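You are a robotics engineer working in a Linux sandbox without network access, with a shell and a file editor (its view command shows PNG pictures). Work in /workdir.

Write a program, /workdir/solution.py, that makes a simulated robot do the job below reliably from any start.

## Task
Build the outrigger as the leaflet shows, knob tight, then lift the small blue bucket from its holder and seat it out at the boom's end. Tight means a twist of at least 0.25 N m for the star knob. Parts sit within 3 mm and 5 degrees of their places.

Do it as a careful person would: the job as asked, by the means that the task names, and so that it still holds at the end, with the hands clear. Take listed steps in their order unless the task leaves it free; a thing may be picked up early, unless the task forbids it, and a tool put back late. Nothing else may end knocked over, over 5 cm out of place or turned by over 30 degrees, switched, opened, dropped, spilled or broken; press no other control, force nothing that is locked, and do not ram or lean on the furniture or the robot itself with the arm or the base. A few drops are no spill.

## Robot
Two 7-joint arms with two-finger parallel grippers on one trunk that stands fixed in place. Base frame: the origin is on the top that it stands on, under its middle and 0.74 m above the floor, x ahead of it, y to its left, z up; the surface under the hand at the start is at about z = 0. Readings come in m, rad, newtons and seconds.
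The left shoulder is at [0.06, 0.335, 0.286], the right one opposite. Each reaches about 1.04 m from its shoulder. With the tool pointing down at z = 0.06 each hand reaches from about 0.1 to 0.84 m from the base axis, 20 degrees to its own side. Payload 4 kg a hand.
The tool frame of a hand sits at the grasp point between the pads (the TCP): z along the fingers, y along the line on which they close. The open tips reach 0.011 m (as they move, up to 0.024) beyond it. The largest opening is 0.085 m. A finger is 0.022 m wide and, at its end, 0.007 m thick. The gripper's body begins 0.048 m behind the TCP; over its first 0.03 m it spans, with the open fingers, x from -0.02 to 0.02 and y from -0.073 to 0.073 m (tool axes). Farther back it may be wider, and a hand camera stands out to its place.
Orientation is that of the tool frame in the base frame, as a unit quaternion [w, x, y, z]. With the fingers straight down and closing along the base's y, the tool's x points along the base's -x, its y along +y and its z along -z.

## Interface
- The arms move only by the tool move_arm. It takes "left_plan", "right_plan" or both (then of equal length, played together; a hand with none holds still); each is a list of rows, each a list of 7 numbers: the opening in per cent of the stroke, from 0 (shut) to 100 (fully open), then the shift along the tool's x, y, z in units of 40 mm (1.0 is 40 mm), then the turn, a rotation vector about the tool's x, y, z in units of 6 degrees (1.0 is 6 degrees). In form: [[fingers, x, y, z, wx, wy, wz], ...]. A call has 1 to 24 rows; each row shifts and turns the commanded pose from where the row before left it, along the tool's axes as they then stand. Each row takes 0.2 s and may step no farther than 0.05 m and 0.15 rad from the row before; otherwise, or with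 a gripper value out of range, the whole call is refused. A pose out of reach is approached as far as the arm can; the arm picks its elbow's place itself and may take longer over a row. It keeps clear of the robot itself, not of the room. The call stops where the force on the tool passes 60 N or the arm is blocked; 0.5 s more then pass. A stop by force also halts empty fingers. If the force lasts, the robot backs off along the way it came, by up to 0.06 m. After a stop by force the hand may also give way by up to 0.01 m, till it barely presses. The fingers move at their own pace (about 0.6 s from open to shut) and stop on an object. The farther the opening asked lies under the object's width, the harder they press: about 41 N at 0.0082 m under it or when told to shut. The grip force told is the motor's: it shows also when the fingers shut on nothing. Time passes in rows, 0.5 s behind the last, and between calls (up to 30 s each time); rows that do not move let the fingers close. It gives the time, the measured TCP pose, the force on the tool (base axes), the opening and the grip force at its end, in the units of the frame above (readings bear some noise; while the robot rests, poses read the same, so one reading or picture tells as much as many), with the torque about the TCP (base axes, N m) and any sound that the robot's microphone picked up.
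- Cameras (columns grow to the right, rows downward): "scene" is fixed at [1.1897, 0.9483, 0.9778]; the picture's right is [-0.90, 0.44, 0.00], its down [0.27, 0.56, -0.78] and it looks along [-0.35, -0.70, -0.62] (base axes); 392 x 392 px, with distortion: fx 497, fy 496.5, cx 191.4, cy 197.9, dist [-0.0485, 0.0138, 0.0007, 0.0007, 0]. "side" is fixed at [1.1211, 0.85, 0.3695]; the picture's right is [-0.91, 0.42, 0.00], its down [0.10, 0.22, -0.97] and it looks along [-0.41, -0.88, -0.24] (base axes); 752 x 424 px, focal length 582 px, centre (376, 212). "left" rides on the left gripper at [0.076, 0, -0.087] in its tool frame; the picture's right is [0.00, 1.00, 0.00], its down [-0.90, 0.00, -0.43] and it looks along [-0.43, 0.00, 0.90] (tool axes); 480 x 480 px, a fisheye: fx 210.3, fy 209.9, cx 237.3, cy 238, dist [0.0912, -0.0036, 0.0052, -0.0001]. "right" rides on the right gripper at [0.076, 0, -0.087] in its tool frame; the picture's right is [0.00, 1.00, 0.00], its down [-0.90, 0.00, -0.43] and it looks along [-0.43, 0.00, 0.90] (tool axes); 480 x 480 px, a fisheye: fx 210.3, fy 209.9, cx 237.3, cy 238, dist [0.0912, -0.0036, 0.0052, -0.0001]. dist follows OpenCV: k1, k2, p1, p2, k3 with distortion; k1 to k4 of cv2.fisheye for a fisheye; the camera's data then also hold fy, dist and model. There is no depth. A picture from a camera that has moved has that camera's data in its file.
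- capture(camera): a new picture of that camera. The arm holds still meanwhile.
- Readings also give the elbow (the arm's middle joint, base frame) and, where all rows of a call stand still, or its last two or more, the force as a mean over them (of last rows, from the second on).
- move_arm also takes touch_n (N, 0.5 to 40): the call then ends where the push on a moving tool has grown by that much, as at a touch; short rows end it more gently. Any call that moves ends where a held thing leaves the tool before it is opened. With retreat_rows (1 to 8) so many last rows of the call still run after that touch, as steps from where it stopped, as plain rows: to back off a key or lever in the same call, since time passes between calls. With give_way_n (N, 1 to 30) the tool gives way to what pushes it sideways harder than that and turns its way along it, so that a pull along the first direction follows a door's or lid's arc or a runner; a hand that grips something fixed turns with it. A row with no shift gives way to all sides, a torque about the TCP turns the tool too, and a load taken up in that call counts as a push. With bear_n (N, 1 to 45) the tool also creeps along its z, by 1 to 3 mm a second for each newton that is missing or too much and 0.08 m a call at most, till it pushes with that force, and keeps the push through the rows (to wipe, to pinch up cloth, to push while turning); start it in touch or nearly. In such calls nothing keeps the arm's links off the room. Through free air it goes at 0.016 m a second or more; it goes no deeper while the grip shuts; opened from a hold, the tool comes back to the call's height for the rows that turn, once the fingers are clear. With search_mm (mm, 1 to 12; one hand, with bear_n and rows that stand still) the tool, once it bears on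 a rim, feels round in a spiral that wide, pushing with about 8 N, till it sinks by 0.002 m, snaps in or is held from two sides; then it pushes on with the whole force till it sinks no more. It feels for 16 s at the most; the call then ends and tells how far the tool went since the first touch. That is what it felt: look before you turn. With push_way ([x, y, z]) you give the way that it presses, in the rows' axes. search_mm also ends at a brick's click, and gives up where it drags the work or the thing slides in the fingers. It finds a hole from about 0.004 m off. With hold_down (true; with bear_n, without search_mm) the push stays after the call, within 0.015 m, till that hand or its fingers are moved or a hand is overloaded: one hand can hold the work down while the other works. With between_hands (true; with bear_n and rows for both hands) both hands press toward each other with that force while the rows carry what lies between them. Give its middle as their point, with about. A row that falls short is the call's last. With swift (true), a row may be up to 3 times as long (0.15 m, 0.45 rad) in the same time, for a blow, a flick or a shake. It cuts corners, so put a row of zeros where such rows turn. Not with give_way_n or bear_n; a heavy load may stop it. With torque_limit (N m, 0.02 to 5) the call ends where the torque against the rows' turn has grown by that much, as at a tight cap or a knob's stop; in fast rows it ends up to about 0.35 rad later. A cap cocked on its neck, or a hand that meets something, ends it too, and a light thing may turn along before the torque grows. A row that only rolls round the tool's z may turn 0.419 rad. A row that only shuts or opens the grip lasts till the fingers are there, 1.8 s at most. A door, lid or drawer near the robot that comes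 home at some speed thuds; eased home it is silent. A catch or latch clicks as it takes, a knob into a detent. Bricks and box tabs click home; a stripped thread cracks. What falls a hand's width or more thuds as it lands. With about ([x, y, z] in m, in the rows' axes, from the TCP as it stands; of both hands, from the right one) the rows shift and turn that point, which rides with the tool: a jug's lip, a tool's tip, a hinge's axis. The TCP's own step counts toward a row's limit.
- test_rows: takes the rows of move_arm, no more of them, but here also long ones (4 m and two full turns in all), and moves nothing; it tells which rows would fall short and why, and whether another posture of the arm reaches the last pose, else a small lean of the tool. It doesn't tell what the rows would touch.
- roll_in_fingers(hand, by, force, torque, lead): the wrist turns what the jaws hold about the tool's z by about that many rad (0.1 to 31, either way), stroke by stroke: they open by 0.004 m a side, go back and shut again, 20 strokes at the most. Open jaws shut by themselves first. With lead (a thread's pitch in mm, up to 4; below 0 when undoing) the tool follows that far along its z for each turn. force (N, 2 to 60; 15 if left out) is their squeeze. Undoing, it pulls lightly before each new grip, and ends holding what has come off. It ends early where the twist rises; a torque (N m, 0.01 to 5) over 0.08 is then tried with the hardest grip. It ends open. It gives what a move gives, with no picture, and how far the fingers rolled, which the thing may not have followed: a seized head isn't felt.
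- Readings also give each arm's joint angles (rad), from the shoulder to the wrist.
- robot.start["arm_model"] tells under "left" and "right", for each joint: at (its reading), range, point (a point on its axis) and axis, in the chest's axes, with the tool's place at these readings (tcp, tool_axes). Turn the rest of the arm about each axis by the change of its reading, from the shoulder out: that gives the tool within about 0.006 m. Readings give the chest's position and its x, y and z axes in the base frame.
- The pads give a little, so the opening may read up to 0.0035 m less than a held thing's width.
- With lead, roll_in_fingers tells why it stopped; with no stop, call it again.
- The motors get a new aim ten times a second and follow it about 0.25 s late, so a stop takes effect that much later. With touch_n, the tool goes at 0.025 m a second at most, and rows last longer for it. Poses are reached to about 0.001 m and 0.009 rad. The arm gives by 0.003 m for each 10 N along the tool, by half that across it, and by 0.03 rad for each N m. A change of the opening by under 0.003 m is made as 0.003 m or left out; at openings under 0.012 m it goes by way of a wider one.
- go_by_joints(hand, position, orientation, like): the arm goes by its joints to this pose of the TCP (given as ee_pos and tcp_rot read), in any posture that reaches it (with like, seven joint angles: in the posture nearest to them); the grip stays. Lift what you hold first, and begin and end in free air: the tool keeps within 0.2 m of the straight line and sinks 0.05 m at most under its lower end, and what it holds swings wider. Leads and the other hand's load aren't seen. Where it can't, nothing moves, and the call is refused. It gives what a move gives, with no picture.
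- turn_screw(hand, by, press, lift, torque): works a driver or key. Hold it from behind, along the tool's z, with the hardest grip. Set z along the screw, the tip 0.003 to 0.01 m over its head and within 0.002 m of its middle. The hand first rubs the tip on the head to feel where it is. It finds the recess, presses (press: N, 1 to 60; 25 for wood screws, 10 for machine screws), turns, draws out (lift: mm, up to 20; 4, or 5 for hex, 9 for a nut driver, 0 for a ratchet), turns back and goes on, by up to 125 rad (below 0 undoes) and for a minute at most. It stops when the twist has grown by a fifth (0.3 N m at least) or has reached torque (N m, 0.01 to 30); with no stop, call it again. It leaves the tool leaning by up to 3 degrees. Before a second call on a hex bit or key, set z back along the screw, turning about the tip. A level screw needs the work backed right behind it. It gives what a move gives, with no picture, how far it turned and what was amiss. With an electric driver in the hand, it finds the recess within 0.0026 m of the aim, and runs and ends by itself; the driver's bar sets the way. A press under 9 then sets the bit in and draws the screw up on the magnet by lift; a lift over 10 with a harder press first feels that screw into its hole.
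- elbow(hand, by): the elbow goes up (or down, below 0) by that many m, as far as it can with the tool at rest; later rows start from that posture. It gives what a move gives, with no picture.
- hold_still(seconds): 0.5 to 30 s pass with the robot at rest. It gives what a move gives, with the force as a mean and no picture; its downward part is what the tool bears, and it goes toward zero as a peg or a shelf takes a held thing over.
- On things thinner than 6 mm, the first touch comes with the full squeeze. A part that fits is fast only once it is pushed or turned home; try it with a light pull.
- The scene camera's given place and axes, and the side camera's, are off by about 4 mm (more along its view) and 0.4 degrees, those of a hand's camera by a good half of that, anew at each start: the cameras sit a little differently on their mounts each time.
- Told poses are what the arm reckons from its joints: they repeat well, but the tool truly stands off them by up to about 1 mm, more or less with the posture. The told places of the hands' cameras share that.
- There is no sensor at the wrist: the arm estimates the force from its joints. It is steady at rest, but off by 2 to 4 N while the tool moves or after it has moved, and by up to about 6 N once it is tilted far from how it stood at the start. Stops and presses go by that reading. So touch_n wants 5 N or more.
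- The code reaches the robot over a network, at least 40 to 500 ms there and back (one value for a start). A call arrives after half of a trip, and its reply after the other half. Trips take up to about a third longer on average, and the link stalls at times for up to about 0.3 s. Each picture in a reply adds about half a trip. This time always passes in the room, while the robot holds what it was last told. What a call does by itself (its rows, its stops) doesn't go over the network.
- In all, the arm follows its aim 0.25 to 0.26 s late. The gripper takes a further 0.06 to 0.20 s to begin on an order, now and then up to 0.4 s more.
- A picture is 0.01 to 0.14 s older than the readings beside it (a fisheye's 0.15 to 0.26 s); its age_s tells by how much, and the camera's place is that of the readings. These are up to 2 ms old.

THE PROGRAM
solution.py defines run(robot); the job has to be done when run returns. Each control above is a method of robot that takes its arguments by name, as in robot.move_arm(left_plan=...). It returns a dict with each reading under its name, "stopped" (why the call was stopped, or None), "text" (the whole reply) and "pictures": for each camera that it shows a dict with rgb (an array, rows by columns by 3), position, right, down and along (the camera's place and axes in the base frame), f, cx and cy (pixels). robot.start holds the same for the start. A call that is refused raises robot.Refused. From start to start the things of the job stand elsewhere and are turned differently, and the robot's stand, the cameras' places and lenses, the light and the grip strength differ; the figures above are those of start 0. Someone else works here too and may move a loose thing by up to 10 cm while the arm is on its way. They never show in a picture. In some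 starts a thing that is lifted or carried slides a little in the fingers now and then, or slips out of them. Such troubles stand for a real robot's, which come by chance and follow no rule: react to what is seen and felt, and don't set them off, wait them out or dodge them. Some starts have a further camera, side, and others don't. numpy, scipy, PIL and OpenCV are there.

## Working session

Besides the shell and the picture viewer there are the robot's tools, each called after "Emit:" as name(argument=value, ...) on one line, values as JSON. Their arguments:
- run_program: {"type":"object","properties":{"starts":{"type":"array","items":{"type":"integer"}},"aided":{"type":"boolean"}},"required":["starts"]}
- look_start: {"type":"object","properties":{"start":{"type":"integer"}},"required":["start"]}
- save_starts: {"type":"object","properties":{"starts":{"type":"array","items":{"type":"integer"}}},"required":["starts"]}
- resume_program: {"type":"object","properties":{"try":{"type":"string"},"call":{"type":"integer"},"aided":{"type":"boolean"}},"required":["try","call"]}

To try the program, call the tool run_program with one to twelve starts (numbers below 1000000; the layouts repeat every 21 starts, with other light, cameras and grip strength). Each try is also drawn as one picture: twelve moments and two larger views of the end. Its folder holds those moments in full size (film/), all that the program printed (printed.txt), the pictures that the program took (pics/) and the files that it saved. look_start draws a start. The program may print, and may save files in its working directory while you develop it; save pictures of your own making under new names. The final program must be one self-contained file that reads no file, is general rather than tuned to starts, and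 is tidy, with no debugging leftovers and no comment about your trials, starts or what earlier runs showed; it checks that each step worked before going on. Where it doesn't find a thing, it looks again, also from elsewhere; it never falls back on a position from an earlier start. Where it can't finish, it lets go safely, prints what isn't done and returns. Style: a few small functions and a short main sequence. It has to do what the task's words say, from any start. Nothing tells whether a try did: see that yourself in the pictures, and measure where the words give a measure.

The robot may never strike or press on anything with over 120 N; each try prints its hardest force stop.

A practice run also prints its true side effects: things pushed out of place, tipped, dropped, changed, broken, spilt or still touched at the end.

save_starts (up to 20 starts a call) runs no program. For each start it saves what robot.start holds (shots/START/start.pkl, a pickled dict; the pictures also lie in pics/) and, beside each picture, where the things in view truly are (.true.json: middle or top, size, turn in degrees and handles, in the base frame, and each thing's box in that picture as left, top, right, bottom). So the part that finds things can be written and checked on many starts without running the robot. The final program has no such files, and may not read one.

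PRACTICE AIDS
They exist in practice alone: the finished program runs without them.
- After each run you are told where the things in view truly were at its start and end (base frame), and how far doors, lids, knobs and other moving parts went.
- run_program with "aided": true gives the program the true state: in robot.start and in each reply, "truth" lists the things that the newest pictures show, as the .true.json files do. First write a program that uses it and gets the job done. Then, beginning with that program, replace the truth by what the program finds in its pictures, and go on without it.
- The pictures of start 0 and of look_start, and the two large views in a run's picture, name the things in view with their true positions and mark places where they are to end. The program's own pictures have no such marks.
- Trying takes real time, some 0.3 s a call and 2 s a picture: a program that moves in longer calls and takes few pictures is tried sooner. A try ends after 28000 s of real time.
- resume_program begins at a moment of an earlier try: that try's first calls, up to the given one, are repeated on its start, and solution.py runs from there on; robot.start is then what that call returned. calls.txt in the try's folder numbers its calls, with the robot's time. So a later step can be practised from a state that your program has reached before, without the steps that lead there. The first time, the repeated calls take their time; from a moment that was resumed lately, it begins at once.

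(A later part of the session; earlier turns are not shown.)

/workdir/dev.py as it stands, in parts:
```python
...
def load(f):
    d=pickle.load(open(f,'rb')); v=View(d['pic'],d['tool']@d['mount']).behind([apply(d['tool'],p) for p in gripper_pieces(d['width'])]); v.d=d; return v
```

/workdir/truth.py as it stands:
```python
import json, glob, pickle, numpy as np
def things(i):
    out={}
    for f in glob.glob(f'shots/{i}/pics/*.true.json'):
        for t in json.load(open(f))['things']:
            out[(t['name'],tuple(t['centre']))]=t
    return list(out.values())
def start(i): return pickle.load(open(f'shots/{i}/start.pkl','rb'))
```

Emit:
run_program(starts=[1027,1028,1008,1012,1015,1010,1011,1013,1017,1018,1020,1026], aided=true)

```text
start 1027: the program ran to its end; ended at 637 s after 187 calls; force stops 0; side effects: none; picture: runs/033_start1027/film.png
truly, at the start (base frame, m): riser block middle [0.574, -0.051, 0.016], turned 133.0 degrees; boom middle [0.518, 0.106, 0.013], turned 136.0 degrees; carrier cross middle [0.222, 0.166, 0.024], turned -112.0 degrees; small bucket middle [0.576, -0.348, 0.082], turned 115.0 degrees; guide sleeve middle [0.367, 0.061, 0.029], turned -124.0 degrees; guide sleeve middle [0.325, 0.373, 0.029], turned 145.0 degrees; guide sleeve middle [0.362, 0.318, 0.029], turned 171.0 degrees; guide sleeve middle [0.098, 0.235, 0.029], turned 136.0 degrees; star knob middle [0.72, -0.065, 0.009], turned 164.0 degrees; outrigger leaflet middle [0.221, -0.192, 0.133], turned 142.0 degrees; peg strip middle [0.297, 0.311, 0.013], turned 135.0 degrees; small bucket handle middle [0.626, -0.325, 0.109], turned to -25.0 degrees (shut -25.0, open 205.0)
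truly, at the end (base frame, m): riser block middle [0.442, -0.082, 0.028], turned 136.0 degrees; boom middle [0.393, -0.032, 0.056], turned 135.0 degrees; carrier cross middle [0.298, 0.064, 0.08], turned -135.0 degrees; small bucket middle [0.298, 0.064, 0.138], turned 136.0 degrees; guide sleeve middle [0.246, 0.012, 0.099], turned -161.0 degrees; guide sleeve middle [0.245, 0.116, 0.099], turned 78.0 degrees; guide sleeve middle [0.35, 0.116, 0.099], turned 165.0 degrees; guide sleeve middle [0.35, 0.012, 0.099], turned 68.0 degrees; star knob middle [0.474, -0.113, 0.065], turned 139.0 degrees; small bucket handle middle [0.337, 0.103, 0.165], turned to -25.0 degrees (shut -25.0, open 205.0); outrigger leaflet middle [0.221, -0.192, 0.133], turned 142.0 degrees; peg strip middle [0.297, 0.311, 0.013], turned 135.0 degrees
truly, parts that move: small bucket handle turns from -25 (shut) to 205 (open) degrees: -25 at the start, -25 to -25 on the way, -25 at the end
The outrigger is built, the knob is tight and the bucket is seated.

start 1028: the program ran to its end; ended at 529 s after 212 calls; force stops 0; side effects: none; picture: runs/033_start1028/film.png
truly, at the start (base frame, m): riser block middle [0.584, -0.025, 0.016], turned 2.0 degrees; boom middle [0.81, -0.165, 0.013], turned 96.0 degrees; carrier cross middle [0.485, 0.165, 0.024], turned -91.0 degrees; small bucket middle [0.613, -0.504, 0.082], turned 115.0 degrees; guide sleeve middle [0.543, -0.076, 0.029], turned 45.0 degrees; guide sleeve middle [0.699, 0.277, 0.029], turned 85.0 degrees; guide sleeve middle [0.612, 0.078, 0.029], turned 139.0 degrees; guide sleeve middle [0.714, 0.108, 0.029], turned 136.0 degrees; star knob middle [0.738, -0.131, 0.009], turned 98.0 degrees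; outrigger leaflet middle [0.328, -0.224, 0.133], turned 77.0 degrees; small bucket handle middle [0.662, -0.48, 0.109], turned to -25.0 degrees (shut -25.0, open 205.0); calculator middle [0.31, 0.35, 0.01], turned 104.0 degrees; peg strip middle [0.78, 0.16, 0.013], turned 90.0 degrees; small bucket holder middle [0.613, -0.504, 0.03], turned 115.0 degrees
truly, at the end (base frame, m): riser block middle [0.604, -0.221, 0.028], turned 90.0 degrees; boom middle [0.851, -0.16, 0.013], turned 99.0 degrees; carrier cross middle [0.485, 0.165, 0.024], turned -91.0 degrees; small bucket middle [0.613, -0.504, 0.082], turned 115.0 degrees; guide sleeve middle [0.543, -0.076, 0.029], turned 45.0 degrees; guide sleeve middle [0.699, 0.277, 0.029], turned 85.0 degrees; guide sleeve middle [0.612, 0.078, 0.029], turned 139.0 degrees; guide sleeve middle [0.714, 0.108, 0.029], turned 136.0 degrees; star knob middle [0.695, -0.228, 0.009], turned 75.0 degrees; small bucket handle middle [0.662, -0.48, 0.109], turned to -25.0 degrees (shut -25.0, open 205.0); small bucket holder middle [0.613, -0.504, 0.03], turned 115.0 degrees; light switch rocker middle [0.65, -0.785, 0.453], turned to 7.0 degrees (shut -7.0, open 7.0); calculator middle [0.31, 0.35, 0.01], turned 104.0 degrees; mug middle [0.31, -0.66, 0.048], turned -70.0 degrees; outrigger leaflet middle [0.328, -0.224, 0.133], turned 77.0 degrees; peg strip middle [0.78, 0.16, 0.013], turned 90.0 degrees
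truly, parts that move: small bucket handle turns from -25 (shut) to 205 (open) degrees: -25 at the start, -25 to -25 on the way, -25 at the end; light switch rocker turns from -7 (shut) to 7 (open) degrees: 7 at the start, 7 to 7 on the way, 7 at the end
Looking again: the fingers missed the boom.
Looking again: the held thing left the tool.
Looking again: there is no way to bring the boom to its seat.
Looking again: the fingers missed the boom.
Looking again: there is no way to bring the boom to its seat.
Looking again: there is no way to bring the boom to its seat.
Looking again: there is no way to bring the boom to its seat.
Looking again: there is no way to bring the boom to its seat.
Looking again: there is no way to bring the boom to its seat.
Stopped: there is no way to bring the boom to its seat. Not done: boom, knob, cross, sleeve, sleeve, sleeve, sleeve, bucket.

start 1008: the program ran to its end; ended at 651 s after 209 calls; force stops 0; side effects: none; picture: runs/033_start1008/film.png
truly, at the start (base frame, m): riser block middle [0.528, -0.121, 0.016], turned 89.0 degrees; boom middle [0.755, -0.159, 0.013], turned 93.0 degrees; carrier cross middle [0.529, 0.314, 0.024], turned -159.0 degrees; small bucket middle [0.596, -0.473, 0.082], turned 93.0 degrees; guide sleeve middle [0.854, -0.022, 0.029], turned -43.0 degrees; guide sleeve middle [0.843, 0.149, 0.029], turned -10.0 degrees; guide sleeve middle [0.691, 0.119, 0.029], turned -63.0 degrees; guide sleeve middle [0.708, 0.253, 0.029], turned -96.0 degrees; star knob middle [0.773, -0.427, 0.009], turned -78.0 degrees; outrigger leaflet middle [0.356, -0.217, 0.133], turned 99.0 degrees; small bucket handle middle [0.65, -0.47, 0.109], turned to -25.0 degrees (shut -25.0,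 open 205.0)
truly, at the end (base frame, m): riser block middle [0.605, -0.219, 0.028], turned 90.0 degrees; boom middle [0.606, -0.149, 0.056], turned 90.0 degrees; carrier cross middle [0.606, -0.015, 0.08], turned -180.0 degrees; small bucket middle [0.607, -0.015, 0.138], turned 89.0 degrees; guide sleeve middle [0.606, -0.089, 0.099], turned -72.0 degrees; guide sleeve middle [0.532, -0.015, 0.099], turned -40.0 degrees; guide sleeve middle [0.68, -0.015, 0.099], turned -74.0 degrees; guide sleeve middle [0.607, 0.059, 0.099], turned -115.0 degrees; star knob middle [0.605, -0.265, 0.065], turned -98.0 degrees; small bucket handle middle [0.661, -0.016, 0.165], turned to -25.0 degrees (shut -25.0, open 205.0); outrigger leaflet middle [0.356, -0.217, 0.133], turned 99.0 degrees; calculator middle [0.31, 0.35, 0.01], turned 104.0 degrees; peg strip middle [0.78, 0.16, 0.013], turned 90.0 degrees
truly, parts that move: small bucket handle turns from -25 (shut) to 205 (open) degrees: -25 at the start, -25 to -25 on the way, -25 at the end; light switch rocker turns from -7 (shut) to 7 (open) degrees: 7 at the start, 7 to 7 on the way, 7 at the end
Looking again: the boom is not where it was.
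The outrigger is built, the knob is tight and the bucket is seated.

start 1012: the program ran to its end; ended at 636 s after 190 calls; force stops 0; side effects: none; picture: runs/033_start1012/film.png
truly, at the start (base frame, m): riser block middle [0.348, 0.034, 0.016], turned 18.0 degrees; boom middle [0.64, 0.058, 0.013], turned -37.0 degrees; carrier cross middle [0.164, 0.17, 0.024], turned -58.0 degrees; small bucket middle [0.652, -0.293, 0.082], turned 135.0 degrees; guide sleeve middle [0.487, 0.17, 0.029], turned 169.0 degrees; guide sleeve middle [0.438, 0.339, 0.029], turned -80.0 degrees; guide sleeve middle [0.518, 0.199, 0.029], turned 95.0 degrees; guide sleeve middle [0.318, 0.216, 0.029], turned -23.0 degrees; star knob middle [0.668, -0.09, 0.009], turned -169.0 degrees; outrigger leaflet middle [0.271, -0.229, 0.133], turned 128.0 degrees; peg strip middle [0.368, 0.311, 0.013], turned 135.0 degrees; small bucket handle middle [0.69, -0.255, 0.109], turned to -25.0 degrees (shut -25.0, open 205.0); small bucket holder middle [0.652, -0.293, 0.03], turned 135.0 degrees
truly, at the end (base frame, m): riser block middle [0.513, -0.081, 0.028], turned -45.0 degrees; boom middle [0.463, -0.032, 0.056], turned 135.0 degrees; carrier cross middle [0.368, 0.063, 0.08], turned -135.0 degrees; small bucket middle [0.368, 0.064, 0.138], turned 135.0 degrees; guide sleeve middle [0.42, 0.011, 0.099], turned 164.0 degrees; guide sleeve middle [0.42, 0.116, 0.099], turned -114.0 degrees; guide sleeve middle [0.316, 0.116, 0.099], turned 79.0 degrees; guide sleeve middle [0.316, 0.011, 0.099], turned -27.0 degrees; star knob middle [0.544, -0.113, 0.065], turned 162.0 degrees; small bucket handle middle [0.407, 0.103, 0.165], turned to -25.0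 degrees (shut -25.0, open 205.0); outrigger leaflet middle [0.271, -0.229, 0.133], turned 128.0 degrees; peg strip middle [0.368, 0.311, 0.013], turned 135.0 degrees
truly, parts that move: small bucket handle turns from -25 (shut) to 205 (open) degrees: -25 at the start, -25 to -25 on the way, -25 at the end; light switch rocker turns from -7 (shut) to 7 (open) degrees: 7 at the start, 7 to 7 on the way, 7 at the end
The outrigger is built, the knob is tight and the bucket is seated.

start 1015: the program ran to its end; ended at 9 s after 2 calls; force stops 0; side effects: none; picture: runs/033_start1015/film.png
truly, at the start (base frame, m): riser block middle [0.711, -0.28, 0.016], turned 80.0 degrees; boom middle [0.783, -0.136, 0.013], turned 90.0 degrees; carrier cross middle [0.585, 0.184, 0.024], turned 150.0 degrees; small bucket middle [0.622, -0.496, 0.082], turned 97.0 degrees; guide sleeve middle [0.551, -0.042, 0.029], turned 111.0 degrees; guide sleeve middle [0.713, -0.039, 0.029], turned -97.0 degrees; guide sleeve middle [0.591, 0.01, 0.029], turned 29.0 degrees; guide sleeve middle [0.511, -0.098, 0.029], turned 165.0 degrees; star knob middle [0.76, -0.455, 0.009], turned -86.0 degrees; outrigger leaflet middle [0.339, -0.24, 0.133], turned 82.0 degrees; calculator middle [0.31, 0.35, 0.01], turned 104.0 degrees; peg strip middle [0.78, 0.16, 0.013], turned 90.0 degrees
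truly, at the end (base frame, m): riser block middle [0.711, -0.28, 0.016], turned 80.0 degrees; boom middle [0.783, -0.136, 0.013], turned 90.0 degrees; carrier cross middle [0.585, 0.184, 0.024], turned 150.0 degrees; small bucket middle [0.622, -0.496, 0.082], turned 97.0 degrees; guide sleeve middle [0.551, -0.042, 0.029], turned 111.0 degrees; guide sleeve middle [0.713, -0.039, 0.029], turned -97.0 degrees; guide sleeve middle [0.591, 0.01, 0.029], turned 29.0 degrees; guide sleeve middle [0.511, -0.098, 0.029], turned 165.0 degrees; star knob middle [0.76, -0.455, 0.009], turned -86.0 degrees; outrigger leaflet middle [0.339, -0.24, 0.133], turned 82.0 degrees; calculator middle [0.31, 0.35, 0.01], turned 104.0 degrees; peg strip middle [0.78, 0.16, 0.013], turned 90.0 degrees
lace[0][:3, 3], known))
                                 ~~~~~~~~~~~~~^^^^^^^^^^^^^^^^^^^^^^^^^^^
  File "/workdir/src/d_find.py", line 89, in likely_places
    scores = np.array([np.mean([cv2.filter2D(layer, -1, stencil(SHAPES[name], z, yaw), borderType=cv2.BORDER_CONSTANT)
                                ~~~~~~~~~~~~^^^^^^^^^^^^^^^^^^^^^^^^^^^^^^^^^^^^^^^^^^^^^^^^^^^^^^^^^^^^^^^^^^^^^^^^^^
cv2.error: OpenCV(4.12.0) :-1: error: (-5:Bad argument) in function 'filter2D'
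> Overload resolution failed:
>  - src is not a numpy array, neither a scalar
>  - Expected Ptr<cv::UMat> for argument 'src'

start 1010: the program ran to its end; ended at 773 s after 245 calls; force stops 0; side effects: none; picture: runs/033_start1010/film.png
truly, at the start (base frame, m): riser block middle [0.527, 0.1, 0.016], turned 137.0 degrees; boom middle [0.632, 0.121, 0.013], turned 134.0 degrees; carrier cross middle [0.173, 0.174, 0.024], turned 124.0 degrees; small bucket middle [0.734, -0.201, 0.082], turned 132.0 degrees; guide sleeve middle [0.307, 0.373, 0.039], turned -77.0 degrees; guide sleeve middle [0.467, 0.251, 0.029], turned -11.0 degrees; guide sleeve middle [0.424, 0.05, 0.029], turned -127.0 degrees; guide sleeve middle [0.27, 0.085, 0.029], turned -41.0 degrees; star knob middle [0.833, -0.105, 0.009], turned -83.0 degrees; outrigger leaflet middle [0.331, -0.302, 0.133], turned 120.0 degrees; peg strip middle [0.344, 0.336, 0.013], turned 125.0 degrees; small bucket handle middle [0.774, -0.165, 0.109], turned to -25.0 degrees (shut -25.0, open 205.0); small bucket holder middle [0.734, -0.201, 0.03], turned 132.0 degrees
truly, at the end (base frame, m): riser block middle [0.512, -0.081, 0.028], turned 135.0 degrees; boom middle [0.463, -0.032, 0.056], turned 135.0 degrees; carrier cross middle [0.369, 0.063, 0.08], turned 45.0 degrees; small bucket middle [0.37, 0.063, 0.138], turned 135.0 degrees; guide sleeve middle [0.316, 0.011, 0.099], turned -141.0 degrees; guide sleeve middle [0.316, 0.115, 0.099], turned -36.0 degrees; guide sleeve middle [0.421, 0.116, 0.099], turned -121.0 degrees; guide sleeve middle [0.421, 0.011, 0.099], turned -56.0 degrees; star knob middle [0.544, -0.113, 0.065], turned 169.0 degrees; small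 bucket handle middle [0.408, 0.101, 0.165], turned to -25.0 degrees (shut -25.0, open 205.0); peg strip middle [0.344, 0.336, 0.013], turned 125.0 degrees; outrigger leaflet middle [0.331, -0.302, 0.133], turned 120.0 degrees
truly, parts that move: small bucket handle turns from -25 (shut) to 205 (open) degrees: -25 at the start, -25 to -25 on the way, -25 at the end; light switch rocker turns from -7 (shut) to 7 (open) degrees: 7 at the start, 7 to 7 on the way, 7 at the end
Looking again: the right arm fell short.
The outrigger is built, the knob is tight and the bucket is seated.

start 1011: the program ran to its end; ended at 611 s after 165 calls; force stops 0; side effects: none; picture: runs/033_start1011/film.png
truly, at the start (base frame, m): riser block middle [0.697, -0.186, 0.016], turned 89.0 degrees; boom middle [0.805, -0.271, 0.013], turned -90.0 degrees; carrier cross middle [0.53, 0.248, 0.024], turned 109.0 degrees; small bucket middle [0.557, -0.474, 0.082], turned 87.0 degrees; guide sleeve middle [0.753, -0.27, 0.029], turned 175.0 degrees; guide sleeve middle [0.763, 0.174, 0.039], turned -42.0 degrees; guide sleeve middle [0.705, 0.296, 0.029], turned -45.0 degrees; guide sleeve middle [0.603, 0.081, 0.029], turned -117.0 degrees; star knob middle [0.787, -0.514, 0.009], turned 133.0 degrees; mug middle [0.31, -0.66, 0.048], turned -70.0 degrees; calculator middle [0.31, 0.35, 0.01], turned 104.0 degrees; light switch rocker middle [0.65, -0.785, 0.453], turned to 7.0 degrees (shut -7.0, open 7.0); small bucket handle middle [0.611, -0.477, 0.109], turned to -25.0 degrees (shut -25.0, open 205.0); outrigger leaflet middle [0.34, -0.253, 0.133], turned 88.0 degrees
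truly, at the end (base frame, m): riser block middle [0.697, -0.186, 0.016], turned 89.0 degrees; boom middle [0.805, -0.271, 0.013], turned -90.0 degrees; carrier cross middle [0.53, 0.248, 0.024], turned 109.0 degrees; small bucket middle [0.557, -0.474, 0.082], turned 87.0 degrees; guide sleeve middle [0.753, -0.27, 0.029], turned 175.0 degrees; guide sleeve middle [0.763, 0.174, 0.039], turned -42.0 degrees; guide sleeve middle [0.705, 0.296, 0.029], turned -45.0 degrees; guide sleeve middle [0.603, 0.081, 0.029], turned -117.0 degrees; star knob middle [0.787, -0.514, 0.009], turned 133.0 degrees; mug middle [0.31, -0.66, 0.048], turned -70.0 degrees; outrigger leaflet middle [0.34, -0.253, 0.133], turned 88.0 degrees; peg strip middle [0.773, 0.102, 0.013], turned 115.0 degrees; light switch rocker middle [0.65, -0.785, 0.453], turned to 7.0 degrees (shut -7.0, open 7.0); small bucket handle middle [0.611, -0.477, 0.109], turned to -25.0 degrees (shut -25.0, open 205.0); calculator middle [0.31, 0.35, 0.01], turned 104.0 degrees
truly, parts that move: light switch rocker turns from -7 (shut) to 7 (open) degrees: 7 at the start, 7 to 7 on the way, 7 at the end; small bucket handle turns from -25 (shut) to 205 (open) degrees: -25 at the start, -25 to -25 on the way, -25 at the end
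Looking again: there is no clear way for the right arm.
Looking again: there is no clear way for the right arm.
Looking again: there is no clear way for the right arm.
Looking again: there is no clear way for the right arm.
Looking again: there is no clear way for the right arm.
Looking again: there is no clear way for the right arm.
Looking again: there is no clear way for the right arm.
Looking again: there is no clear way for the right arm.
Looking again: there is no clear way for the right arm.
Stopped: there is no clear way for the right arm. Not done: riser, boom, knob, cross, sleeve, sleeve, sleeve, sleeve, bucket.

start 1013: the program ran to its end; ended at 631 s after 189 calls; force stops 0; side effects: none; picture: runs/033_start1013/film.png
truly, at the start (base frame, m): riser block middle [0.485, -0.046, 0.016], turned 93.0 degrees; boom middle [0.501, -0.333, 0.013], turned 48.0 degrees; carrier cross middle [0.672, 0.118, 0.024], turned 125.0 degrees; small bucket middle [0.217, -0.436, 0.082], turned 31.0 degrees; guide sleeve middle [0.436, -0.231, 0.029], turned 49.0 degrees; guide sleeve middle [0.866, 0.047, 0.029], turned 149.0 degrees; guide sleeve middle [0.621, -0.3, 0.029], turned -180.0 degrees; guide sleeve middle [0.522, -0.207, 0.029], turned 26.0 degrees; star knob middle [0.371, -0.493, 0.009], turned -27.0 degrees; small bucket handle middle [0.245, -0.482, 0.109], turned to -25.0 degrees (shut -25.0, open 205.0); outrigger leaflet middle [0.236, -0.009, 0.133], turned 46.0 degrees; small bucket holder middle [0.217, -0.436, 0.03], turned 31.0 degrees
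truly, at the end (base frame, m): riser block middle [0.343, -0.229, 0.028], turned 46.0 degrees; boom middle [0.393, -0.18, 0.056], turned 45.0 degrees; carrier cross middle [0.488, -0.084, 0.08], turned 136.0 degrees; small bucket middle [0.486, -0.084, 0.138], turned 45.0 degrees; guide sleeve middle [0.435, -0.033, 0.099], turned 66.0 degrees; guide sleeve middle [0.542, -0.136, 0.099], turned 127.0 degrees; guide sleeve middle [0.539, -0.031, 0.099], turned -145.0 degrees; guide sleeve middle [0.437, -0.138, 0.099], turned 43.0 degrees; star knob middle [0.311, -0.262, 0.065], turned -15.0 degrees; small bucket handle middle [0.525, -0.122, 0.165], turned to -25.0 degrees (shut -25.0, open 205.0); outrigger leaflet middle [0.236, -0.009, 0.133], turned 46.0 degrees; light switch rocker middle [-0.024, -0.661, 0.453], turned to 7.0 degrees (shut -7.0, open 7.0); small bucket holder middle [0.217, -0.436, 0.03], turned 31.0 degrees; peg strip middle [0.735, -0.085, 0.013], turned 45.0 degrees
truly, parts that move: small bucket handle turns from -25 (shut) to 205 (open) degrees: -25 at the start, -25 to -25 on the way, -25 at the end; light switch rocker turns from -7 (shut) to 7 (open) degrees: 7 at the start, 7 to 7 on the way, 7 at the end
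The outrigger is built, the knob is tight and the bucket is seated.

start 1017: the program ran to its end; ended at 688 s after 219 calls; force stops 0; side effects: none; picture: runs/033_start1017/film.png
truly, at the start (base frame, m): riser block middle [0.571, 0.011, 0.016], turned 148.0 degrees; boom middle [0.64, 0.081, 0.013], turned 140.0 degrees; carrier cross middle [0.239, 0.12, 0.024], turned -34.0 degrees; small bucket middle [0.694, -0.275, 0.082], turned 132.0 degrees; guide sleeve middle [0.464, -0.014, 0.041], turned -16.0 degrees; guide sleeve middle [0.389, 0.094, 0.029], turned 121.0 degrees; guide sleeve middle [0.397, 0.356, 0.029], turned -157.0 degrees; guide sleeve middle [0.495, 0.212, 0.029], turned 142.0 degrees; star knob middle [0.767, -0.133, 0.009], turned 107.0 degrees; outrigger leaflet middle [0.326, -0.27, 0.133], turned 136.0 degrees; peg strip middle [0.368, 0.311, 0.013], turned 135.0 degrees; small bucket handle middle [0.735, -0.239, 0.109], turned to -25.0 degrees (shut -25.0, open 205.0); small bucket holder middle [0.694, -0.275, 0.03], turned 132.0 degrees
truly, at the end (base frame, m): riser block middle [0.512, -0.082, 0.028], turned 135.0 degrees; boom middle [0.463, -0.032, 0.056], turned 135.0 degrees; carrier cross middle [0.368, 0.064, 0.08], turned -45.0 degrees; small bucket middle [0.367, 0.064, 0.138], turned 134.0 degrees; guide sleeve middle [0.42, 0.116, 0.099], turned -20.0 degrees; guide sleeve middle [0.315, 0.011, 0.099], turned 107.0 degrees; guide sleeve middle [0.42, 0.011, 0.099], turned 160.0 degrees; guide sleeve middle [0.315, 0.116, 0.099], turned 107.0 degrees; star knob middle [0.544, -0.113, 0.065], turned 70.0 degrees; small bucket handle middle [0.406, 0.101, 0.165], turned to -25.0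 degrees (shut -25.0, open 205.0); outrigger leaflet middle [0.326, -0.27, 0.133], turned 136.0 degrees; peg strip middle [0.368, 0.311, 0.013], turned 135.0 degrees
truly, parts that move: small bucket handle turns from -25 (shut) to 205 (open) degrees: -25 at the start, -25 to -25 on the way, -25 at the end; light switch rocker turns from -7 (shut) to 7 (open) degrees: 7 at the start, 7 to 7 on the way, 7 at the end
The outrigger is built, the knob is tight and the bucket is seated.

start 1018: the program ran to its end; ended at 749 s after 225 calls; force stops 0; side effects: none; picture: runs/033_start1018/film.png
truly, at the start (base frame, m): riser block middle [0.242, -0.289, 0.016], turned 0.0 degrees; boom middle [0.389, -0.401, 0.013], turned -3.0 degrees; carrier cross middle [0.718, -0.185, 0.024], turned 88.0 degrees; small bucket middle [0.005, -0.163, 0.082], turned -7.0 degrees; guide sleeve middle [0.379, -0.283, 0.029], turned 172.0 degrees; guide sleeve middle [0.54, -0.191, 0.029], turned -33.0 degrees; guide sleeve middle [0.535, -0.147, 0.029], turned -40.0 degrees; guide sleeve middle [0.527, -0.274, 0.029], turned 131.0 degrees; star knob middle [0.17, -0.392, 0.009], turned 106.0 degrees; outrigger leaflet middle [0.29, 0.065, 0.133], turned -2.0 degrees
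truly, at the end (base frame, m): riser block middle [0.28, -0.205, 0.028], turned 0.0 degrees; boom middle [0.35, -0.204, 0.056], turned 0.0 degrees; carrier cross middle [0.485, -0.204, 0.08], turned -178.0 degrees; small bucket middle [0.484, -0.203, 0.138], turned 2.0 degrees; guide sleeve middle [0.559, -0.202, 0.099], turned -176.0 degrees; guide sleeve middle [0.483, -0.131, 0.099], turned -62.0 degrees; guide sleeve middle [0.487, -0.279, 0.099], turned -22.0 degrees; guide sleeve middle [0.411, -0.207, 0.099], turned 151.0 degrees; star knob middle [0.235, -0.205, 0.065], turned 102.0 degrees; small bucket handle middle [0.486, -0.257, 0.165], turned to -25.0 degrees (shut -25.0, open 205.0); outrigger leaflet middle [0.29, 0.065, 0.133], turned -2.0 degrees; peg strip middle [0.66, -0.38, 0.013], turned 0.0 degrees; teal t-shirt middle [0.374, 0.528, 0.026], its own corners (two of the hem, then the upper outer ends) [[0.351, 0.543, 0.001], [0.388, 0.521, 0.039], [0.302, 0.587, 0.003], [0.444, 0.588, 0.001]], the middle of its top edge [0.255, 0.456, 0.008], 20% lying open
truly, parts that move: small bucket handle turns from -25 (shut) to 205 (open) degrees: -25 at the start, -25 to -25 on the way, -25 at the end
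Looking again: the riser is not where it was.
The outrigger is built, the knob is tight and the bucket is seated.

start 1020: the program ran to its end; ended at 903 s after 290 calls; force stops 0; side effects: none; picture: runs/033_start1020/film.png
truly, at the start (base frame, m): riser block middle [0.443, -0.152, 0.016], turned -56.0 degrees; boom middle [0.606, 0.012, 0.013], turned -50.0 degrees; carrier cross middle [0.298, 0.124, 0.024], turned -42.0 degrees; small bucket middle [0.682, -0.31, 0.082], turned 129.0 degrees; guide sleeve middle [0.279, 0.439, 0.029], turned -73.0 degrees; guide sleeve middle [0.321, 0.263, 0.029], turned 152.0 degrees; guide sleeve middle [0.447, 0.198, 0.029], turned -178.0 degrees; guide sleeve middle [0.149, 0.091, 0.029], turned -140.0 degrees; star knob middle [0.748, -0.141, 0.009], turned 99.0 degrees; peg strip middle [0.368, 0.311, 0.013], turned 135.0 degrees; outrigger leaflet middle [0.257, -0.208, 0.133], turned 137.0 degrees; small bucket handle middle [0.725, -0.276, 0.109], turned to -25.0 degrees (shut -25.0, open 205.0)
truly, at the end (base frame, m): riser block middle [0.513, -0.082, 0.028], turned -45.0 degrees; boom middle [0.463, -0.032, 0.056], turned 135.0 degrees; carrier cross middle [0.367, 0.063, 0.08], turned -44.0 degrees; small bucket middle [0.367, 0.063, 0.138], turned 140.0 degrees; guide sleeve middle [0.315, 0.01, 0.099], turned -159.0 degrees; guide sleeve middle [0.419, 0.116, 0.099], turned 137.0 degrees; guide sleeve middle [0.314, 0.115, 0.099], turned -171.0 degrees; guide sleeve middle [0.42, 0.011, 0.099], turned -175.0 degrees; star knob middle [0.544, -0.113, 0.065], turned 64.0 degrees; small bucket handle middle [0.402, 0.105, 0.165], turned to -25.0 degrees (shut -25.0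, open 205.0); outrigger leaflet middle [0.257, -0.208, 0.133], turned 137.0 degrees; peg strip middle [0.368, 0.311, 0.013], turned 135.0 degrees
truly, parts that move: small bucket handle turns from -25 (shut) to 205 (open) degrees: -25 at the start, -25 to -25 on the way, -25 at the end; light switch rocker turns from -7 (shut) to 7 (open) degrees: 7 at the start, 7 to 7 on the way, 7 at the end
Looking again: the boom is not in the fingers.
Looking again: the held thing left the tool.
The outrigger is built, the knob is tight and the bucket is seated.

start 1026: the program ran to its end; ended at 715 s after 223 calls; force stops 0; side effects: none; picture: runs/033_start1026/film.png
truly, at the start (base frame, m): riser block middle [0.707, -0.232, 0.016], turned 94.0 degrees; boom middle [0.82, -0.14, 0.013], turned 91.0 degrees; carrier cross middle [0.62, 0.27, 0.024], turned -131.0 degrees; small bucket middle [0.557, -0.485, 0.082], turned 103.0 degrees; guide sleeve middle [0.597, -0.207, 0.041], turned -93.0 degrees; guide sleeve middle [0.792, 0.324, 0.029], turned 103.0 degrees; guide sleeve middle [0.629, -0.003, 0.029], turned 154.0 degrees; guide sleeve middle [0.757, -0.025, 0.029], turned 5.0 degrees; star knob middle [0.764, -0.444, 0.009], turned -125.0 degrees; outrigger leaflet middle [0.428, -0.144, 0.133], turned 82.0 degrees; small bucket handle middle [0.61, -0.473, 0.109], turned to -25.0 degrees (shut -25.0, open 205.0); small bucket holder middle [0.557, -0.485, 0.03], turned 103.0 degrees; calculator middle [0.31, 0.35, 0.01], turned 104.0 degrees; peg strip middle [0.78, 0.16, 0.013], turned 90.0 degrees
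truly, at the end (base frame, m): riser block middle [0.605, -0.219, 0.028], turned 90.0 degrees; boom middle [0.606, -0.151, 0.056], turned 90.0 degrees; carrier cross middle [0.606, -0.015, 0.08], turned -90.0 degrees; small bucket middle [0.607, -0.016, 0.138], turned 90.0 degrees; guide sleeve middle [0.532, -0.015, 0.099], turned -140.0 degrees; guide sleeve middle [0.606, -0.089, 0.099], turned 64.0 degrees; guide sleeve middle [0.606, 0.059, 0.099], turned 153.0 degrees; guide sleeve middle [0.68, -0.015, 0.099], turned 13.0 degrees; star knob middle [0.605, -0.265, 0.065], turned -140.0 degrees; small bucket handle middle [0.661, -0.016, 0.165], turned to -25.0 degrees (shut -25.0, open 205.0); outrigger leaflet middle [0.428, -0.144, 0.133], turned 82.0 degrees; calculator middle [0.31, 0.35, 0.01], turned 104.0 degrees; peg strip middle [0.78, 0.16, 0.013], turned 90.0 degrees
truly, parts that move: small bucket handle turns from -25 (shut) to 205 (open) degrees: -25 at the start, -25 to -25 on the way, -25 at the end; light switch rocker turns from -7 (shut) to 7 (open) degrees: 7 at the start, 7 to 7 on the way, 7 at the end
The outrigger is built, the knob is tight and the bucket is seated.
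```

```bash
cd /workdir; echo 1015; head -8 runs/033_start1015/log.txt | cut -c1-260; echo 1011; head -30 runs/033_start1011/log.txt | cut -c1-330
```

```text
1015
find_plate [   7.78  297.99   -0.     -0.     -0.   -165.93] [1.1s]
  #1 t3 move_arm {'right_plan': 7} p[ 366.3 -278.5  419.8] F[ 1.6  0.6 -2.5] w85.3  
  #2 t9 go_by_joints {'hand': 'right', 'position': [0.37, -0.28, 0.42], 'orientation': [0.0, 0.0, 1.0, 0.0], 'like': [0.17, 0.4, 0.0, 1.4, 0.0, 1.3, 2.97]} p[ 366.6 -278.8  419.4] F[-1.1 -1.   0.4] w85.3 q[ 0.2 -0.   0.   1.5  0.   1.6  3. ]  
Traceback (most recent call last):
  File "/workdir/wrap.py", line 99, in go
    try: (fn or dev.run)(spy)
         ~~~~~~~~~~~~~~~^^^^^
  File "/workdir/src/h_job.py", line 309, in run
1011
find_plate [ 602.03 -221.81    0.02   -0.      0.     89.47] [1.9s]
  #1 t6 move_arm {'left_plan': 20} p[561.8 283.8 333.6] F[-0.7  1.3  0.8] w85.1  
  #2 t11 move_arm {'left_plan': 20} p[556.8 -64.6 322.4] F[0.8 1.4 1.3] w85.1  
  #4 t14 move_arm {'left_plan': 10} p[600.4  86.5 320.6] F[ 0.8  0.3 -2.4] w85.1  
  #6 t17 move_arm {'left_plan': 11} p[536.7 266.9 319.6] F[-0.2  0.4 -2.1] w85.1  
  #8 t22 move_arm {'left_plan': 15} p[415.4 -22.3 319.9] F[-1.5  1.9 -0.1] w85.1  
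  #10 t32 move_arm {'left_plan': 14} p[665.6  12.7 199.7] F[ 0.1  1.4 -0.8] w85.1  
  #12 t35 move_arm {'left_plan': 12} p[736.6 238.7 200.3] F[-2.2 -1.3 -1.9] w85.1  
  #14 t41 move_arm {'left_plan': 19} p[362.9 198.9 317.4] F[-1.2  0.8 -0.7] w85.1  
  #16 t44 move_arm {'left_plan': 12} p[498.2  21.  239.7] F[-1.   1.7 -1.6] w85.1  
survey 8 views; plate [ 604.9  -219.71   -0.12    0.      0.     89.86]; plate* [0, 0, 0, 0]; leaflet [-34, 268, 0, -2]; strip [322, -167, 0, 25]; cross [467, 75, 0, -72]; boom [-51, -200, 0, 180]; riser [34, -92, 0, -1]; sleeve [-52, -148, 0, -90]; sleeve [515, -99, 0, -90]; sleeve [300, 2, 0, -90]; sleeve [393, -157, 10, -90] 
plan_step riser right cost 0.1 pick [12.72  0.65  0.03 75.97  0.   -0.  ] place [11.44  0.56  0.04 78.42 -0.    0.  ] [0.0s]
fit_part TROUBLE there is no clear way for the right arm
  #18 t52 move_arm {'left_plan': 11} p[ 540.7 -153.4  208.1] F[-0.6  2.1  1.4] w85.1  
refit[1] riser share 0.28 moved [ 0.6 -2.2  0.   0.   0.   2.2] at [ 0.6 -2.2 12.   0.   0.   2.2] ERR [-33.3  89.8  11.9]
  #20 t58 move_arm {'left_plan': 16} p[602.2  87.7 320.8] F[ 0.3  0.7 -0.3] w85.1  
  #22 t61 move_arm {'left_plan': 11} p[536.6 269.3 319.9] F[ 0.5 -0.9  1.4] w85.1  
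  #24 t65 move_arm {'left_plan': 15} p[414.9 -19.5 321. ] F[-0.4  2.  -1.6] w85.1  
  #26 t74 move_arm {'left_plan': 14} p[667.   12.5 200.5] F[-1.8 -0.8 -1.5] w85.1  
  #28 t77 move_arm {'left_plan': 12} p[736.2 239.5 200. ] F[-0.2 -0.9  0.4] w85.1  
  #30 t82 move_arm {'left_plan': 19} p[363.1 198.8 318.8] F[0.4 0.2 0.5] w85.1  
  #32 t86 move_arm {'left_plan': 12} p[498.   20.5 241.1] F[-0.6  0.9  0.6] w85.1  
survey 7 views; plate [ 604.46 -219.87   -0.24   -0.      0.     89.84]; plate* [0, 0, 0, 0]; leaflet [-33, 267, 0, -2]; strip [322, -168, 0, 25]; cross [468, 75, 0, -71]; boom [-51, -200, 0, 0]; riser [34, -92, 0, -1]; sleeve [516, -99, 0, -90]; sleeve [301, 1, 0, -90]; sleeve [393, -158, 10, -90]; sleeve [-52, -148, 0, -90] [4
plan_step riser right cost 0.4 pick [  12.72    0.65    0.03 -104.09   -0.     -0.  ] place [  11.44    0.56    0.04 -101.6    -0.      0.  ] [0.0s]
fit_part TROUBLE there is no clear way for the right arm
  #34 t93 move_arm {'left_plan': 11} p[ 540.2 -154.9  208. ] F[-1.7  1.4  0.5] w85.1  
refit[2] riser share 0.29 moved [ 1.1 -1.9  0.  -0.  -0.   1.4] at [ 1.1 -1.9 12.  -0.  -0.   1.4] ERR [-33.1  90.5  11.8]
  #36 t98 move_arm {'left_plan': 16} p[601.2  88.3 320.7] F[-1.8  0.   0.3] w85.1  
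  #38 t102 move_arm {'left_plan': 11} p[536.  268.8 319.3] F[-0.8  0.3  0.7] w85.1  
  #40 t106 move_arm {'left_plan': 15} p[415.6 -20.2 319.4] F[0.3 1.7 0.4] w85.1  
```

```bash
cd /workdir && echo 1028; grep -n "riser DONE" -A75 runs/033_start1028/log.txt | grep -v "move_arm.*F\[[^]]*\] w\(85\|53\)\.[0-9]  *$" | cut -c1-250 | head -70; echo 1010; grep -n "TROUBLE" -B5 -A3 runs/033_start1010/log.txt | cut -c1-250
```

```text
1028
35:fit_part === riser DONE [-1.1  1.7 12.  -0.  -0.   0. ] [69.4s]
36-plan_step boom right cost 6.7 pick [ 11.07   0.69   0.03 -94.11   4.87  13.05] place [  18.28    0.5     0.07 -107.05    4.87   13.05] [0.7s]
37-  #37 t107 move_arm {'right_plan': 18} p[ 673.1 -169.8  139.6] F[-0.6 -0.1  0.9] w51.2  
38-  #38 t112 move_arm {'right_plan': 18} p[ 805.8 -162.8   80.3] F[1.4 0.8 1.4] w51.2  
39-refit[8] boom share 0.90 moved [ 1. -0. -0.  0. -0.  0.] at [  54.5 -203.9   -0.     0.    -0.     5.8] ERR [ 1.5  0.2 -0.5]
40-  #40 t114 move_arm {'right_plan': 7} p[ 806.5 -162.1   55.5] F[0.5 0.4 1.4] w51.2  
41-  #41 t116 move_arm {'right_plan': 7, 'touch_n': 10} p[ 806.1 -162.2   30.3] F[ 1.5 -1.6 -1. ] w51.2  
42-  #42 t118 move_arm {'right_plan': 4} p[ 807.6 -162.1   35.2] F[2.2 0.1 4.3] w0.0  
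43-set_aside TROUBLE the fingers missed the boom
44-fit_part TROUBLE the fingers missed the boom
45-  #43 t121 move_arm {'right_plan': 4} p[ 807.8 -162.1   35.2] F[1.8 0.5 1.2] w52.5  
46-  #44 t123 move_arm {'right_plan': 7} p[ 806.5 -161.9   55.2] F[ 3.2 -0.2  0.3] w52.5  
47-  #45 t125 move_arm {'right_plan': 8} p[ 806.3 -162.2   85.2] F[-0.5 -0.6 -1.1] w52.5  
48-  #46 t128 move_arm {'right_plan': 14} p[ 801.9 -163.5  199.6] F[ 1.1 -1.  -1. ] w52.5  
49-  #47 t134 move_arm {'right_plan': 23} p[ 540.3 -171.6  235. ] F[ 2.3 -0.1  1. ] w52.5  
50-refit[9] boom share 0.50 moved [-3.1  1.2  0.  -0.   0.   0. ] at [66.9  1.2 44.  -0.   0.   0. ] ERR [ 12.  223.4  43.5]
51-  #49 t138 move_arm {'right_plan': 16} p[ 618.  -425.9  318.8] F[0.9 1.3 2.6] w52.5  
52-  #51 t142 move_arm {'right_plan': 12} p[ 637.7 -193.9  320. ] F[ 2.8 -1.4  0.1] w52.5  
55-  #57 t152 move_arm {'right_plan': 13} p[ 406.2 -107.6  321.3] F[ 1.  -2.7 -0.1] w52.5  
56-  #59 t158 move_arm {'right_plan': 17} p[ 548.4 -480.3  313.7] F[-1.3  0.7  1.3] w52.5  
57-fallen[10] boom 3 views share 0.97 [  56. -222.    6.] tilt 0 slopes [ 0. -0.] up TRUE tilt 0 err [-1.  1. -1.]
58-  #61 t170 move_arm {'right_plan': 16} p[ 731.8 -203.3  208. ] F[-0.4 -1.1  0.6] w52.5  
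59-  #63 t173 move_arm {'right_plan': 9} p[701.  -93.7 208.1] F[ 0.7  0.5 -0.3] w52.5  
60-  #65 t176 move_arm {'right_plan': 10} p[ 703.8 -264.4  207.6] F[ 0.2 -1.1  1.5] w52.5  
61-fallen[11] boom 3 views share 1.05 [  56. -222.    6.] tilt 0 slopes [ 0. -0.] up TRUE tilt 0 err [-0.  1. -1.]
62-survey 5 views; plate [ 605.95 -218.28   -0.03   -0.      0.     90.1 ]; plate* [0, 0, 0, 0]; riser* [-1, 2, 12, 0]; leaflet [-4, 278, 0, -13]; bucket [-284, -7, 14, 24]; holder [-284, -7, 0, 24]; strip [377, -174, 0, 0]; cross [384, 120, 0, -91];
63-plan_step none [0.5s]
64-set_aside boom False [1.6s]
65-  #67 t188 move_arm {'right_plan': 12} p[ 734.6 -130.9   78.2] F[ 0.4 -0.9  0.3] w58.4  
66-refit[12] knob share 0.93 moved [0.7 0.1 0.  0.  0.  4.6] at [  88.7 -132.1    0.     0.    -0.   -53. ] ERR [1.6 0.1 0. ]
67-  #69 t190 move_arm {'right_plan': 7} p[ 734.8 -130.    53.2] F[ 0.2 -0.8  0.8] w58.4  
68-  #70 t193 move_arm {'right_plan': 7, 'touch_n': 10} p[ 735.6 -130.9   28.5] F[ 1.5 -0.7  0.4] w58.4  
69-  #71 t195 move_arm {'right_plan': 4} p[ 735.6 -130.8   28.6] F[ 1.6 -0.9  0.4] w38.9  
70-  #72 t197 move_arm {'right_plan': 7} p[ 735.9 -130.4   48.2] F[ 0.9 -1.5  0.4] w38.9  
71-hold[13] knob moved [-0.1  0.1 -1.   0.1  0.1  0. ] w 38.9 ERR [ 1.6 -0.2  0. ]
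72-  #74 t200 move_arm {'right_plan': 17} p[ 695.1 -226.2   72.9] F[ 1.8 -1.7  0.2] w2.3 q[ 0.2  0.9  0.1  1.3 -0.1  0.8 -0.1] stopped in row 14 (right hand): the held thing left the tool ['heard: thud']
73-set_aside TROUBLE the held thing left the tool
74-fit_part TROUBLE the held thing left the tool
75-  #75 t202 move_arm {'right_plan': 4} p[ 695.  -226.2   72.6] F[ 1.9 -1.8  0.3] w57.5  
76-  #76 t204 move_arm {'right_plan': 7} p[ 694.5 -226.4   98. ] F[ 1.1 -1.3 -0.5] w57.5  
77-  #77 t207 move_arm {'right_plan': 8} p[ 695.2 -226.5  127.8] F[ 0.7 -0.1 -1.6] w57.5  
78-  #78 t210 move_arm {'right_plan': 11} p[ 694.9 -226.7  200.4] F[ 1.7 -2.3  0.8] w57.5  
79-  #79 t213 move_arm {'right_plan': 11} p[ 539.4 -170.7  234.4] F[ 0.3 -0.6  1.2] w57.5  
80-refit[14] boom share 0.51 moved [-2.8  1.3  0.  -0.   0.   0. ] at [67.2  1.3 44.  -0.   0.   0. ] ERR [ 12.3 223.4  43.5]
81-  #81 t217 move_arm {'right_plan': 16} p[ 617.7 -426.5  319.9] F[-0.7  1.2  0.8] w57.5  
82-  #83 t221 move_arm {'right_plan': 12} p[ 637.8 -194.6  320.1] F[0.8 1.7 1.6] w57.5  
85-  #89 t231 move_arm {'right_plan': 13} p[ 406.8 -106.3  319.4] F[ 1.3  0.4 -0.3] w57.5  
86-  #91 t237 move_arm {'right_plan': 17} p[ 547.1 -480.8  313.2] F[ 2.1 -2.2  1.9] w57.5  
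87-fallen[15] knob 3 views share 0.96 [-10. -89.   9.] tilt 0 slopes [-0. -0.] up TRUE tilt 0 err [-0.  0. -0.]
88-  #93 t247 move_arm {'right_plan': 16} p[ 735.7 -237.5  141.6] F[ 0.3 -1.   1.6] w57.5  
89-  #95 t250 move_arm {'right_plan': 11} p[ 574.2 -154.3  139.4] F[1.4 0.1 0.8] w57.5  
90-  #97 t253 move_arm {'right_plan': 10} p[ 571.2 -323.6  139.9] F[ 2.2 -1.  -0.7] w57.5  
91-fallen[16] knob 3 views share 0.93 [ -9. -89.   9.] tilt 0 slopes [0. 0.] up TRUE tilt 0 err [-0.  1. -0.]
92-survey 5 views; plate [ 605.95 -218.28   -0.03   -0.      0.     90.1 ]; plate* [0, 0, 0, 0]; riser* [-1, 2, 12, 0]; leaflet [-4, 278, 0, -13]; bucket [-284, -8, 14, 24]; holder [-284, -8, 0, 24]; strip [378, -174, 0, 0]; cross [384, 120, 0, -91];
93-plan_step none [0.5s]
94-set_aside boom False [1.5s]
95-fit_part TROUBLE there is no way to bring the boom to its seat
96-  #99 t264 move_arm {'right_plan': 10} p[ 571.1 -323.7  199.7] F[ 1.  -0.7 -2. ] w57.5  
97-  #100 t266 move_arm {'right_plan': 11} p[ 539.2 -170.3  233.1] F[-1.6  0.4  0. ] w57.5  
98-refit[17] boom share 0.49 moved [-3.2  1.4  0.  -0.   0.  -0.1] at [66.8  1.4 44.  -0.   0.  -0.1] ERR [ 11.9 223.6  43.5]
99-  #102 t271 move_arm {'right_plan': 16} p[ 617.1 -425.9  319.5] F[ 1.5 -0.3  1.8] w57.5  
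100-  #104 t274 move_arm {'right_plan': 12} p[ 638.6 -194.3  320.3] F[ 2.8 -1.   0.7] w57.5  
103-  #110 t285 move_arm {'right_plan': 13} p[ 407.4 -106.1  319.9] F[ 2.8 -0.4 -1.2] w57.5  
104-  #112 t291 move_arm {'right_plan': 17} p[ 546.1 -482.   314.4] F[0.2 0.6 1.6] w57.5  
105-survey 5 views; plate [ 605.95 -218.28   -0.03   -0.      0.     90.1 ]; plate* [0, 0, 0, 0]; riser* [-1, 2, 12, 0]; leaflet [-4, 278, 0, -13]; bucket [-284, -7, 14, 24]; holder [-284, -7, 0, 24]; strip [378, -174, 0, 0]; cross [384, 121, 0, -91]
106-plan_step boom right cost 9.7 pick [  9.3    0.71   0.03 -92.22   4.87  13.05] place [  16.07    0.49    0.07 -104.84    4.87   13.05] [0.5s]
107-  #114 t300 move_arm {'right_plan': 20} p[ 825.1 -180.7   80.8] F[ 1.5 -0.1 -1. ] w52.5  
108-refit[18] boom share 0.90 moved [ 1.  -0.4 -0.   0.  -0.   0.2] at [  56.1 -221.7   -0.     0.    -0.     6. ] ERR [ 1.3  0.5 -0.5]
109-  #116 t302 move_arm {'right_plan': 7} p[ 827.  -180.2   56.1] F[ 1.8 -1.3 -0.6] w52.5  
110-  #117 t305 move_arm {'right_plan': 7, 'touch_n': 10} p[ 826.3 -180.3   30.1] F[ 0.6 -0.6  1.6] w52.5  
1010
114-  #106 t246 move_arm {'right_plan': 7, 'touch_n': 12} p[ 544.8 -112.2  112.4] F[ 0.6 -0.4  2. ] w39.3  
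115-  #107 t248 move_arm {'right_plan': 7, 'touch_n': 8} p[ 544.9 -111.9  102.2] F[-0.1 -0.8  0.9] w39.3 stopped in row 3 (right hand): TOUCH 
116-  #108 t266 move_arm {'right_plan': 4, 'bear_n': 8, 'search_mm': 4, 'push_way': [-0.02, 0.0, 1.0]} p[ 545.1 -113.3   89.3] F[-8.9 11.5  9.1] w38.8  ['the right tool went since the first touch: [0.0001, -0.0002, -0.0005]']
117-  #109 t268 move_arm {'right_plan': 4} p[ 545.  -113.2   89.3] F[-0.7  0.1  1.9] w58.0  
118-  #110 t270 move_arm {'right_plan': 7} p[ 549.2 -124.1  110.3] F[-1.5 -0.8  1.9] w58.0  
119:fit_part TROUBLE the right arm fell short
120-  #111 t273 move_arm {'right_plan': 12} p[ 548.9 -124.3  199.6] F[-0.4  0.2  2.3] w58.0  
121-  #112 t278 move_arm {'right_plan': 19} p[ 405.9 -422.5  338.5] F[-1.3 -0.6  3.7] w58.0  
122-  #113 t282 move_arm {'left_plan': 15} p[492.6 -65.3 245.9] F[-0.6 -0.2  0.9] w58.5  
```

Emit:
save_starts(starts=[1015,1011])

```text
shots/1015: start.pkl, pics/000_scene.true.json, pics/000_right.true.json, pics/000_left.true.json, pics/000_side.true.json
shots/1011: start.pkl, pics/000_scene.true.json, pics/000_right.true.json, pics/000_left.true.json, pics/000_side.true.json
```

```bash
cd /workdir && cat sv.py && python3 - <<'EOF'
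from sv import *
ims=[]
for i in (1015,1011):
    s=pickle.load(open(f'shots/{i}/start.pkl','rb'))
    print(i,{k:np.round(v,2).tolist() for k,v in s.items() if k.endswith(('ee_pos','angles','elbow','tcp_rot'))},list(s['pictures']))
    row=[cv2.resize(s['pictures'][k]['rgb'][...,::-1],None,fx=400/s['pictures'][k]['rgb'].shape[0],fy=400/s['pictures'][k]['rgb'].shape[0]) for k in ('scene','left','right','side')]
    ims.append(np.hstack(row))
cv2.imwrite('v/a.png',np.vstack(ims))
EOF
```

```text
from dev import *
from truth import *
PL=pickle.load(open('/workdir/plates.pkl','rb'))
def survey(i,run='018'):
    first,S=pickle.load(open(f'/workdir/runs/{run}_start{i}/survey.pkl','rb'))
    def mk(p,T,c):
        v=View(p,T); v.clear=np.float32(c); return v
    return [mk(*x) for x in first],[mk(*x) for x in S]
NAME={'riser block':'riser','boom':'boom','carrier cross':'cross','small bucket':'bucket','guide sleeve':'sleeve','star knob':'knob','outrigger leaflet':'leaflet','peg strip':'strip','small bucket holder':'holder'}
def true_things(i):
    out=[]
    for t in things(i):
        if t['name'] in NAME:
            n=NAME[t['name']]; T=frame(*t['centre'][:2],t['foot_top_z'][0],t['yaw'])
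            if n=='sleeve' and t['centre'][2]<.02: T=T@frame(yaw=90)@LYING
            out.append(Thing(n,T))
    return out
1015 {'left_ee_pos': [0.45, 0.1, 0.3], 'left_tcp_rot': [0.0, 0.0, 1.0, 0.0], 'left_joint angles': [0.2, 0.4, -0.5, 1.42, 0.19, 1.37, 2.43], 'left_elbow': [0.22, 0.3, 0.68], 'right_ee_pos': [0.37, -0.28, 0.36], 'right_tcp_rot': [0.0, 0.0, 1.0, 0.0], 'right_joint angles': [1.98, -0.48, 1.24, 1.71, 0.46, 1.6, 2.37], 'right_elbow': [0.14, -0.5, 0.66]} ['scene', 'right', 'left', 'side']
1011 {'left_ee_pos': [0.35, 0.53, 0.35], 'left_tcp_rot': [0.0, 0.0, 1.0, 0.0], 'left_joint angles': [-0.3, 0.09, 0.34, 1.64, -0.03, 1.42, -2.5], 'left_elbow': [0.1, 0.35, 0.7], 'right_ee_pos': [0.27, -0.61, 0.35], 'right_tcp_rot': [0.0, 0.0, 1.0, 0.0], 'right_joint angles': [-1.01, 0.09, -0.09, 1.64, 0.01, 1.41, -2.22], 'right_elbow': [0.07, -0.36, 0.71]} ['scene', 'right', 'left', 'side']
```

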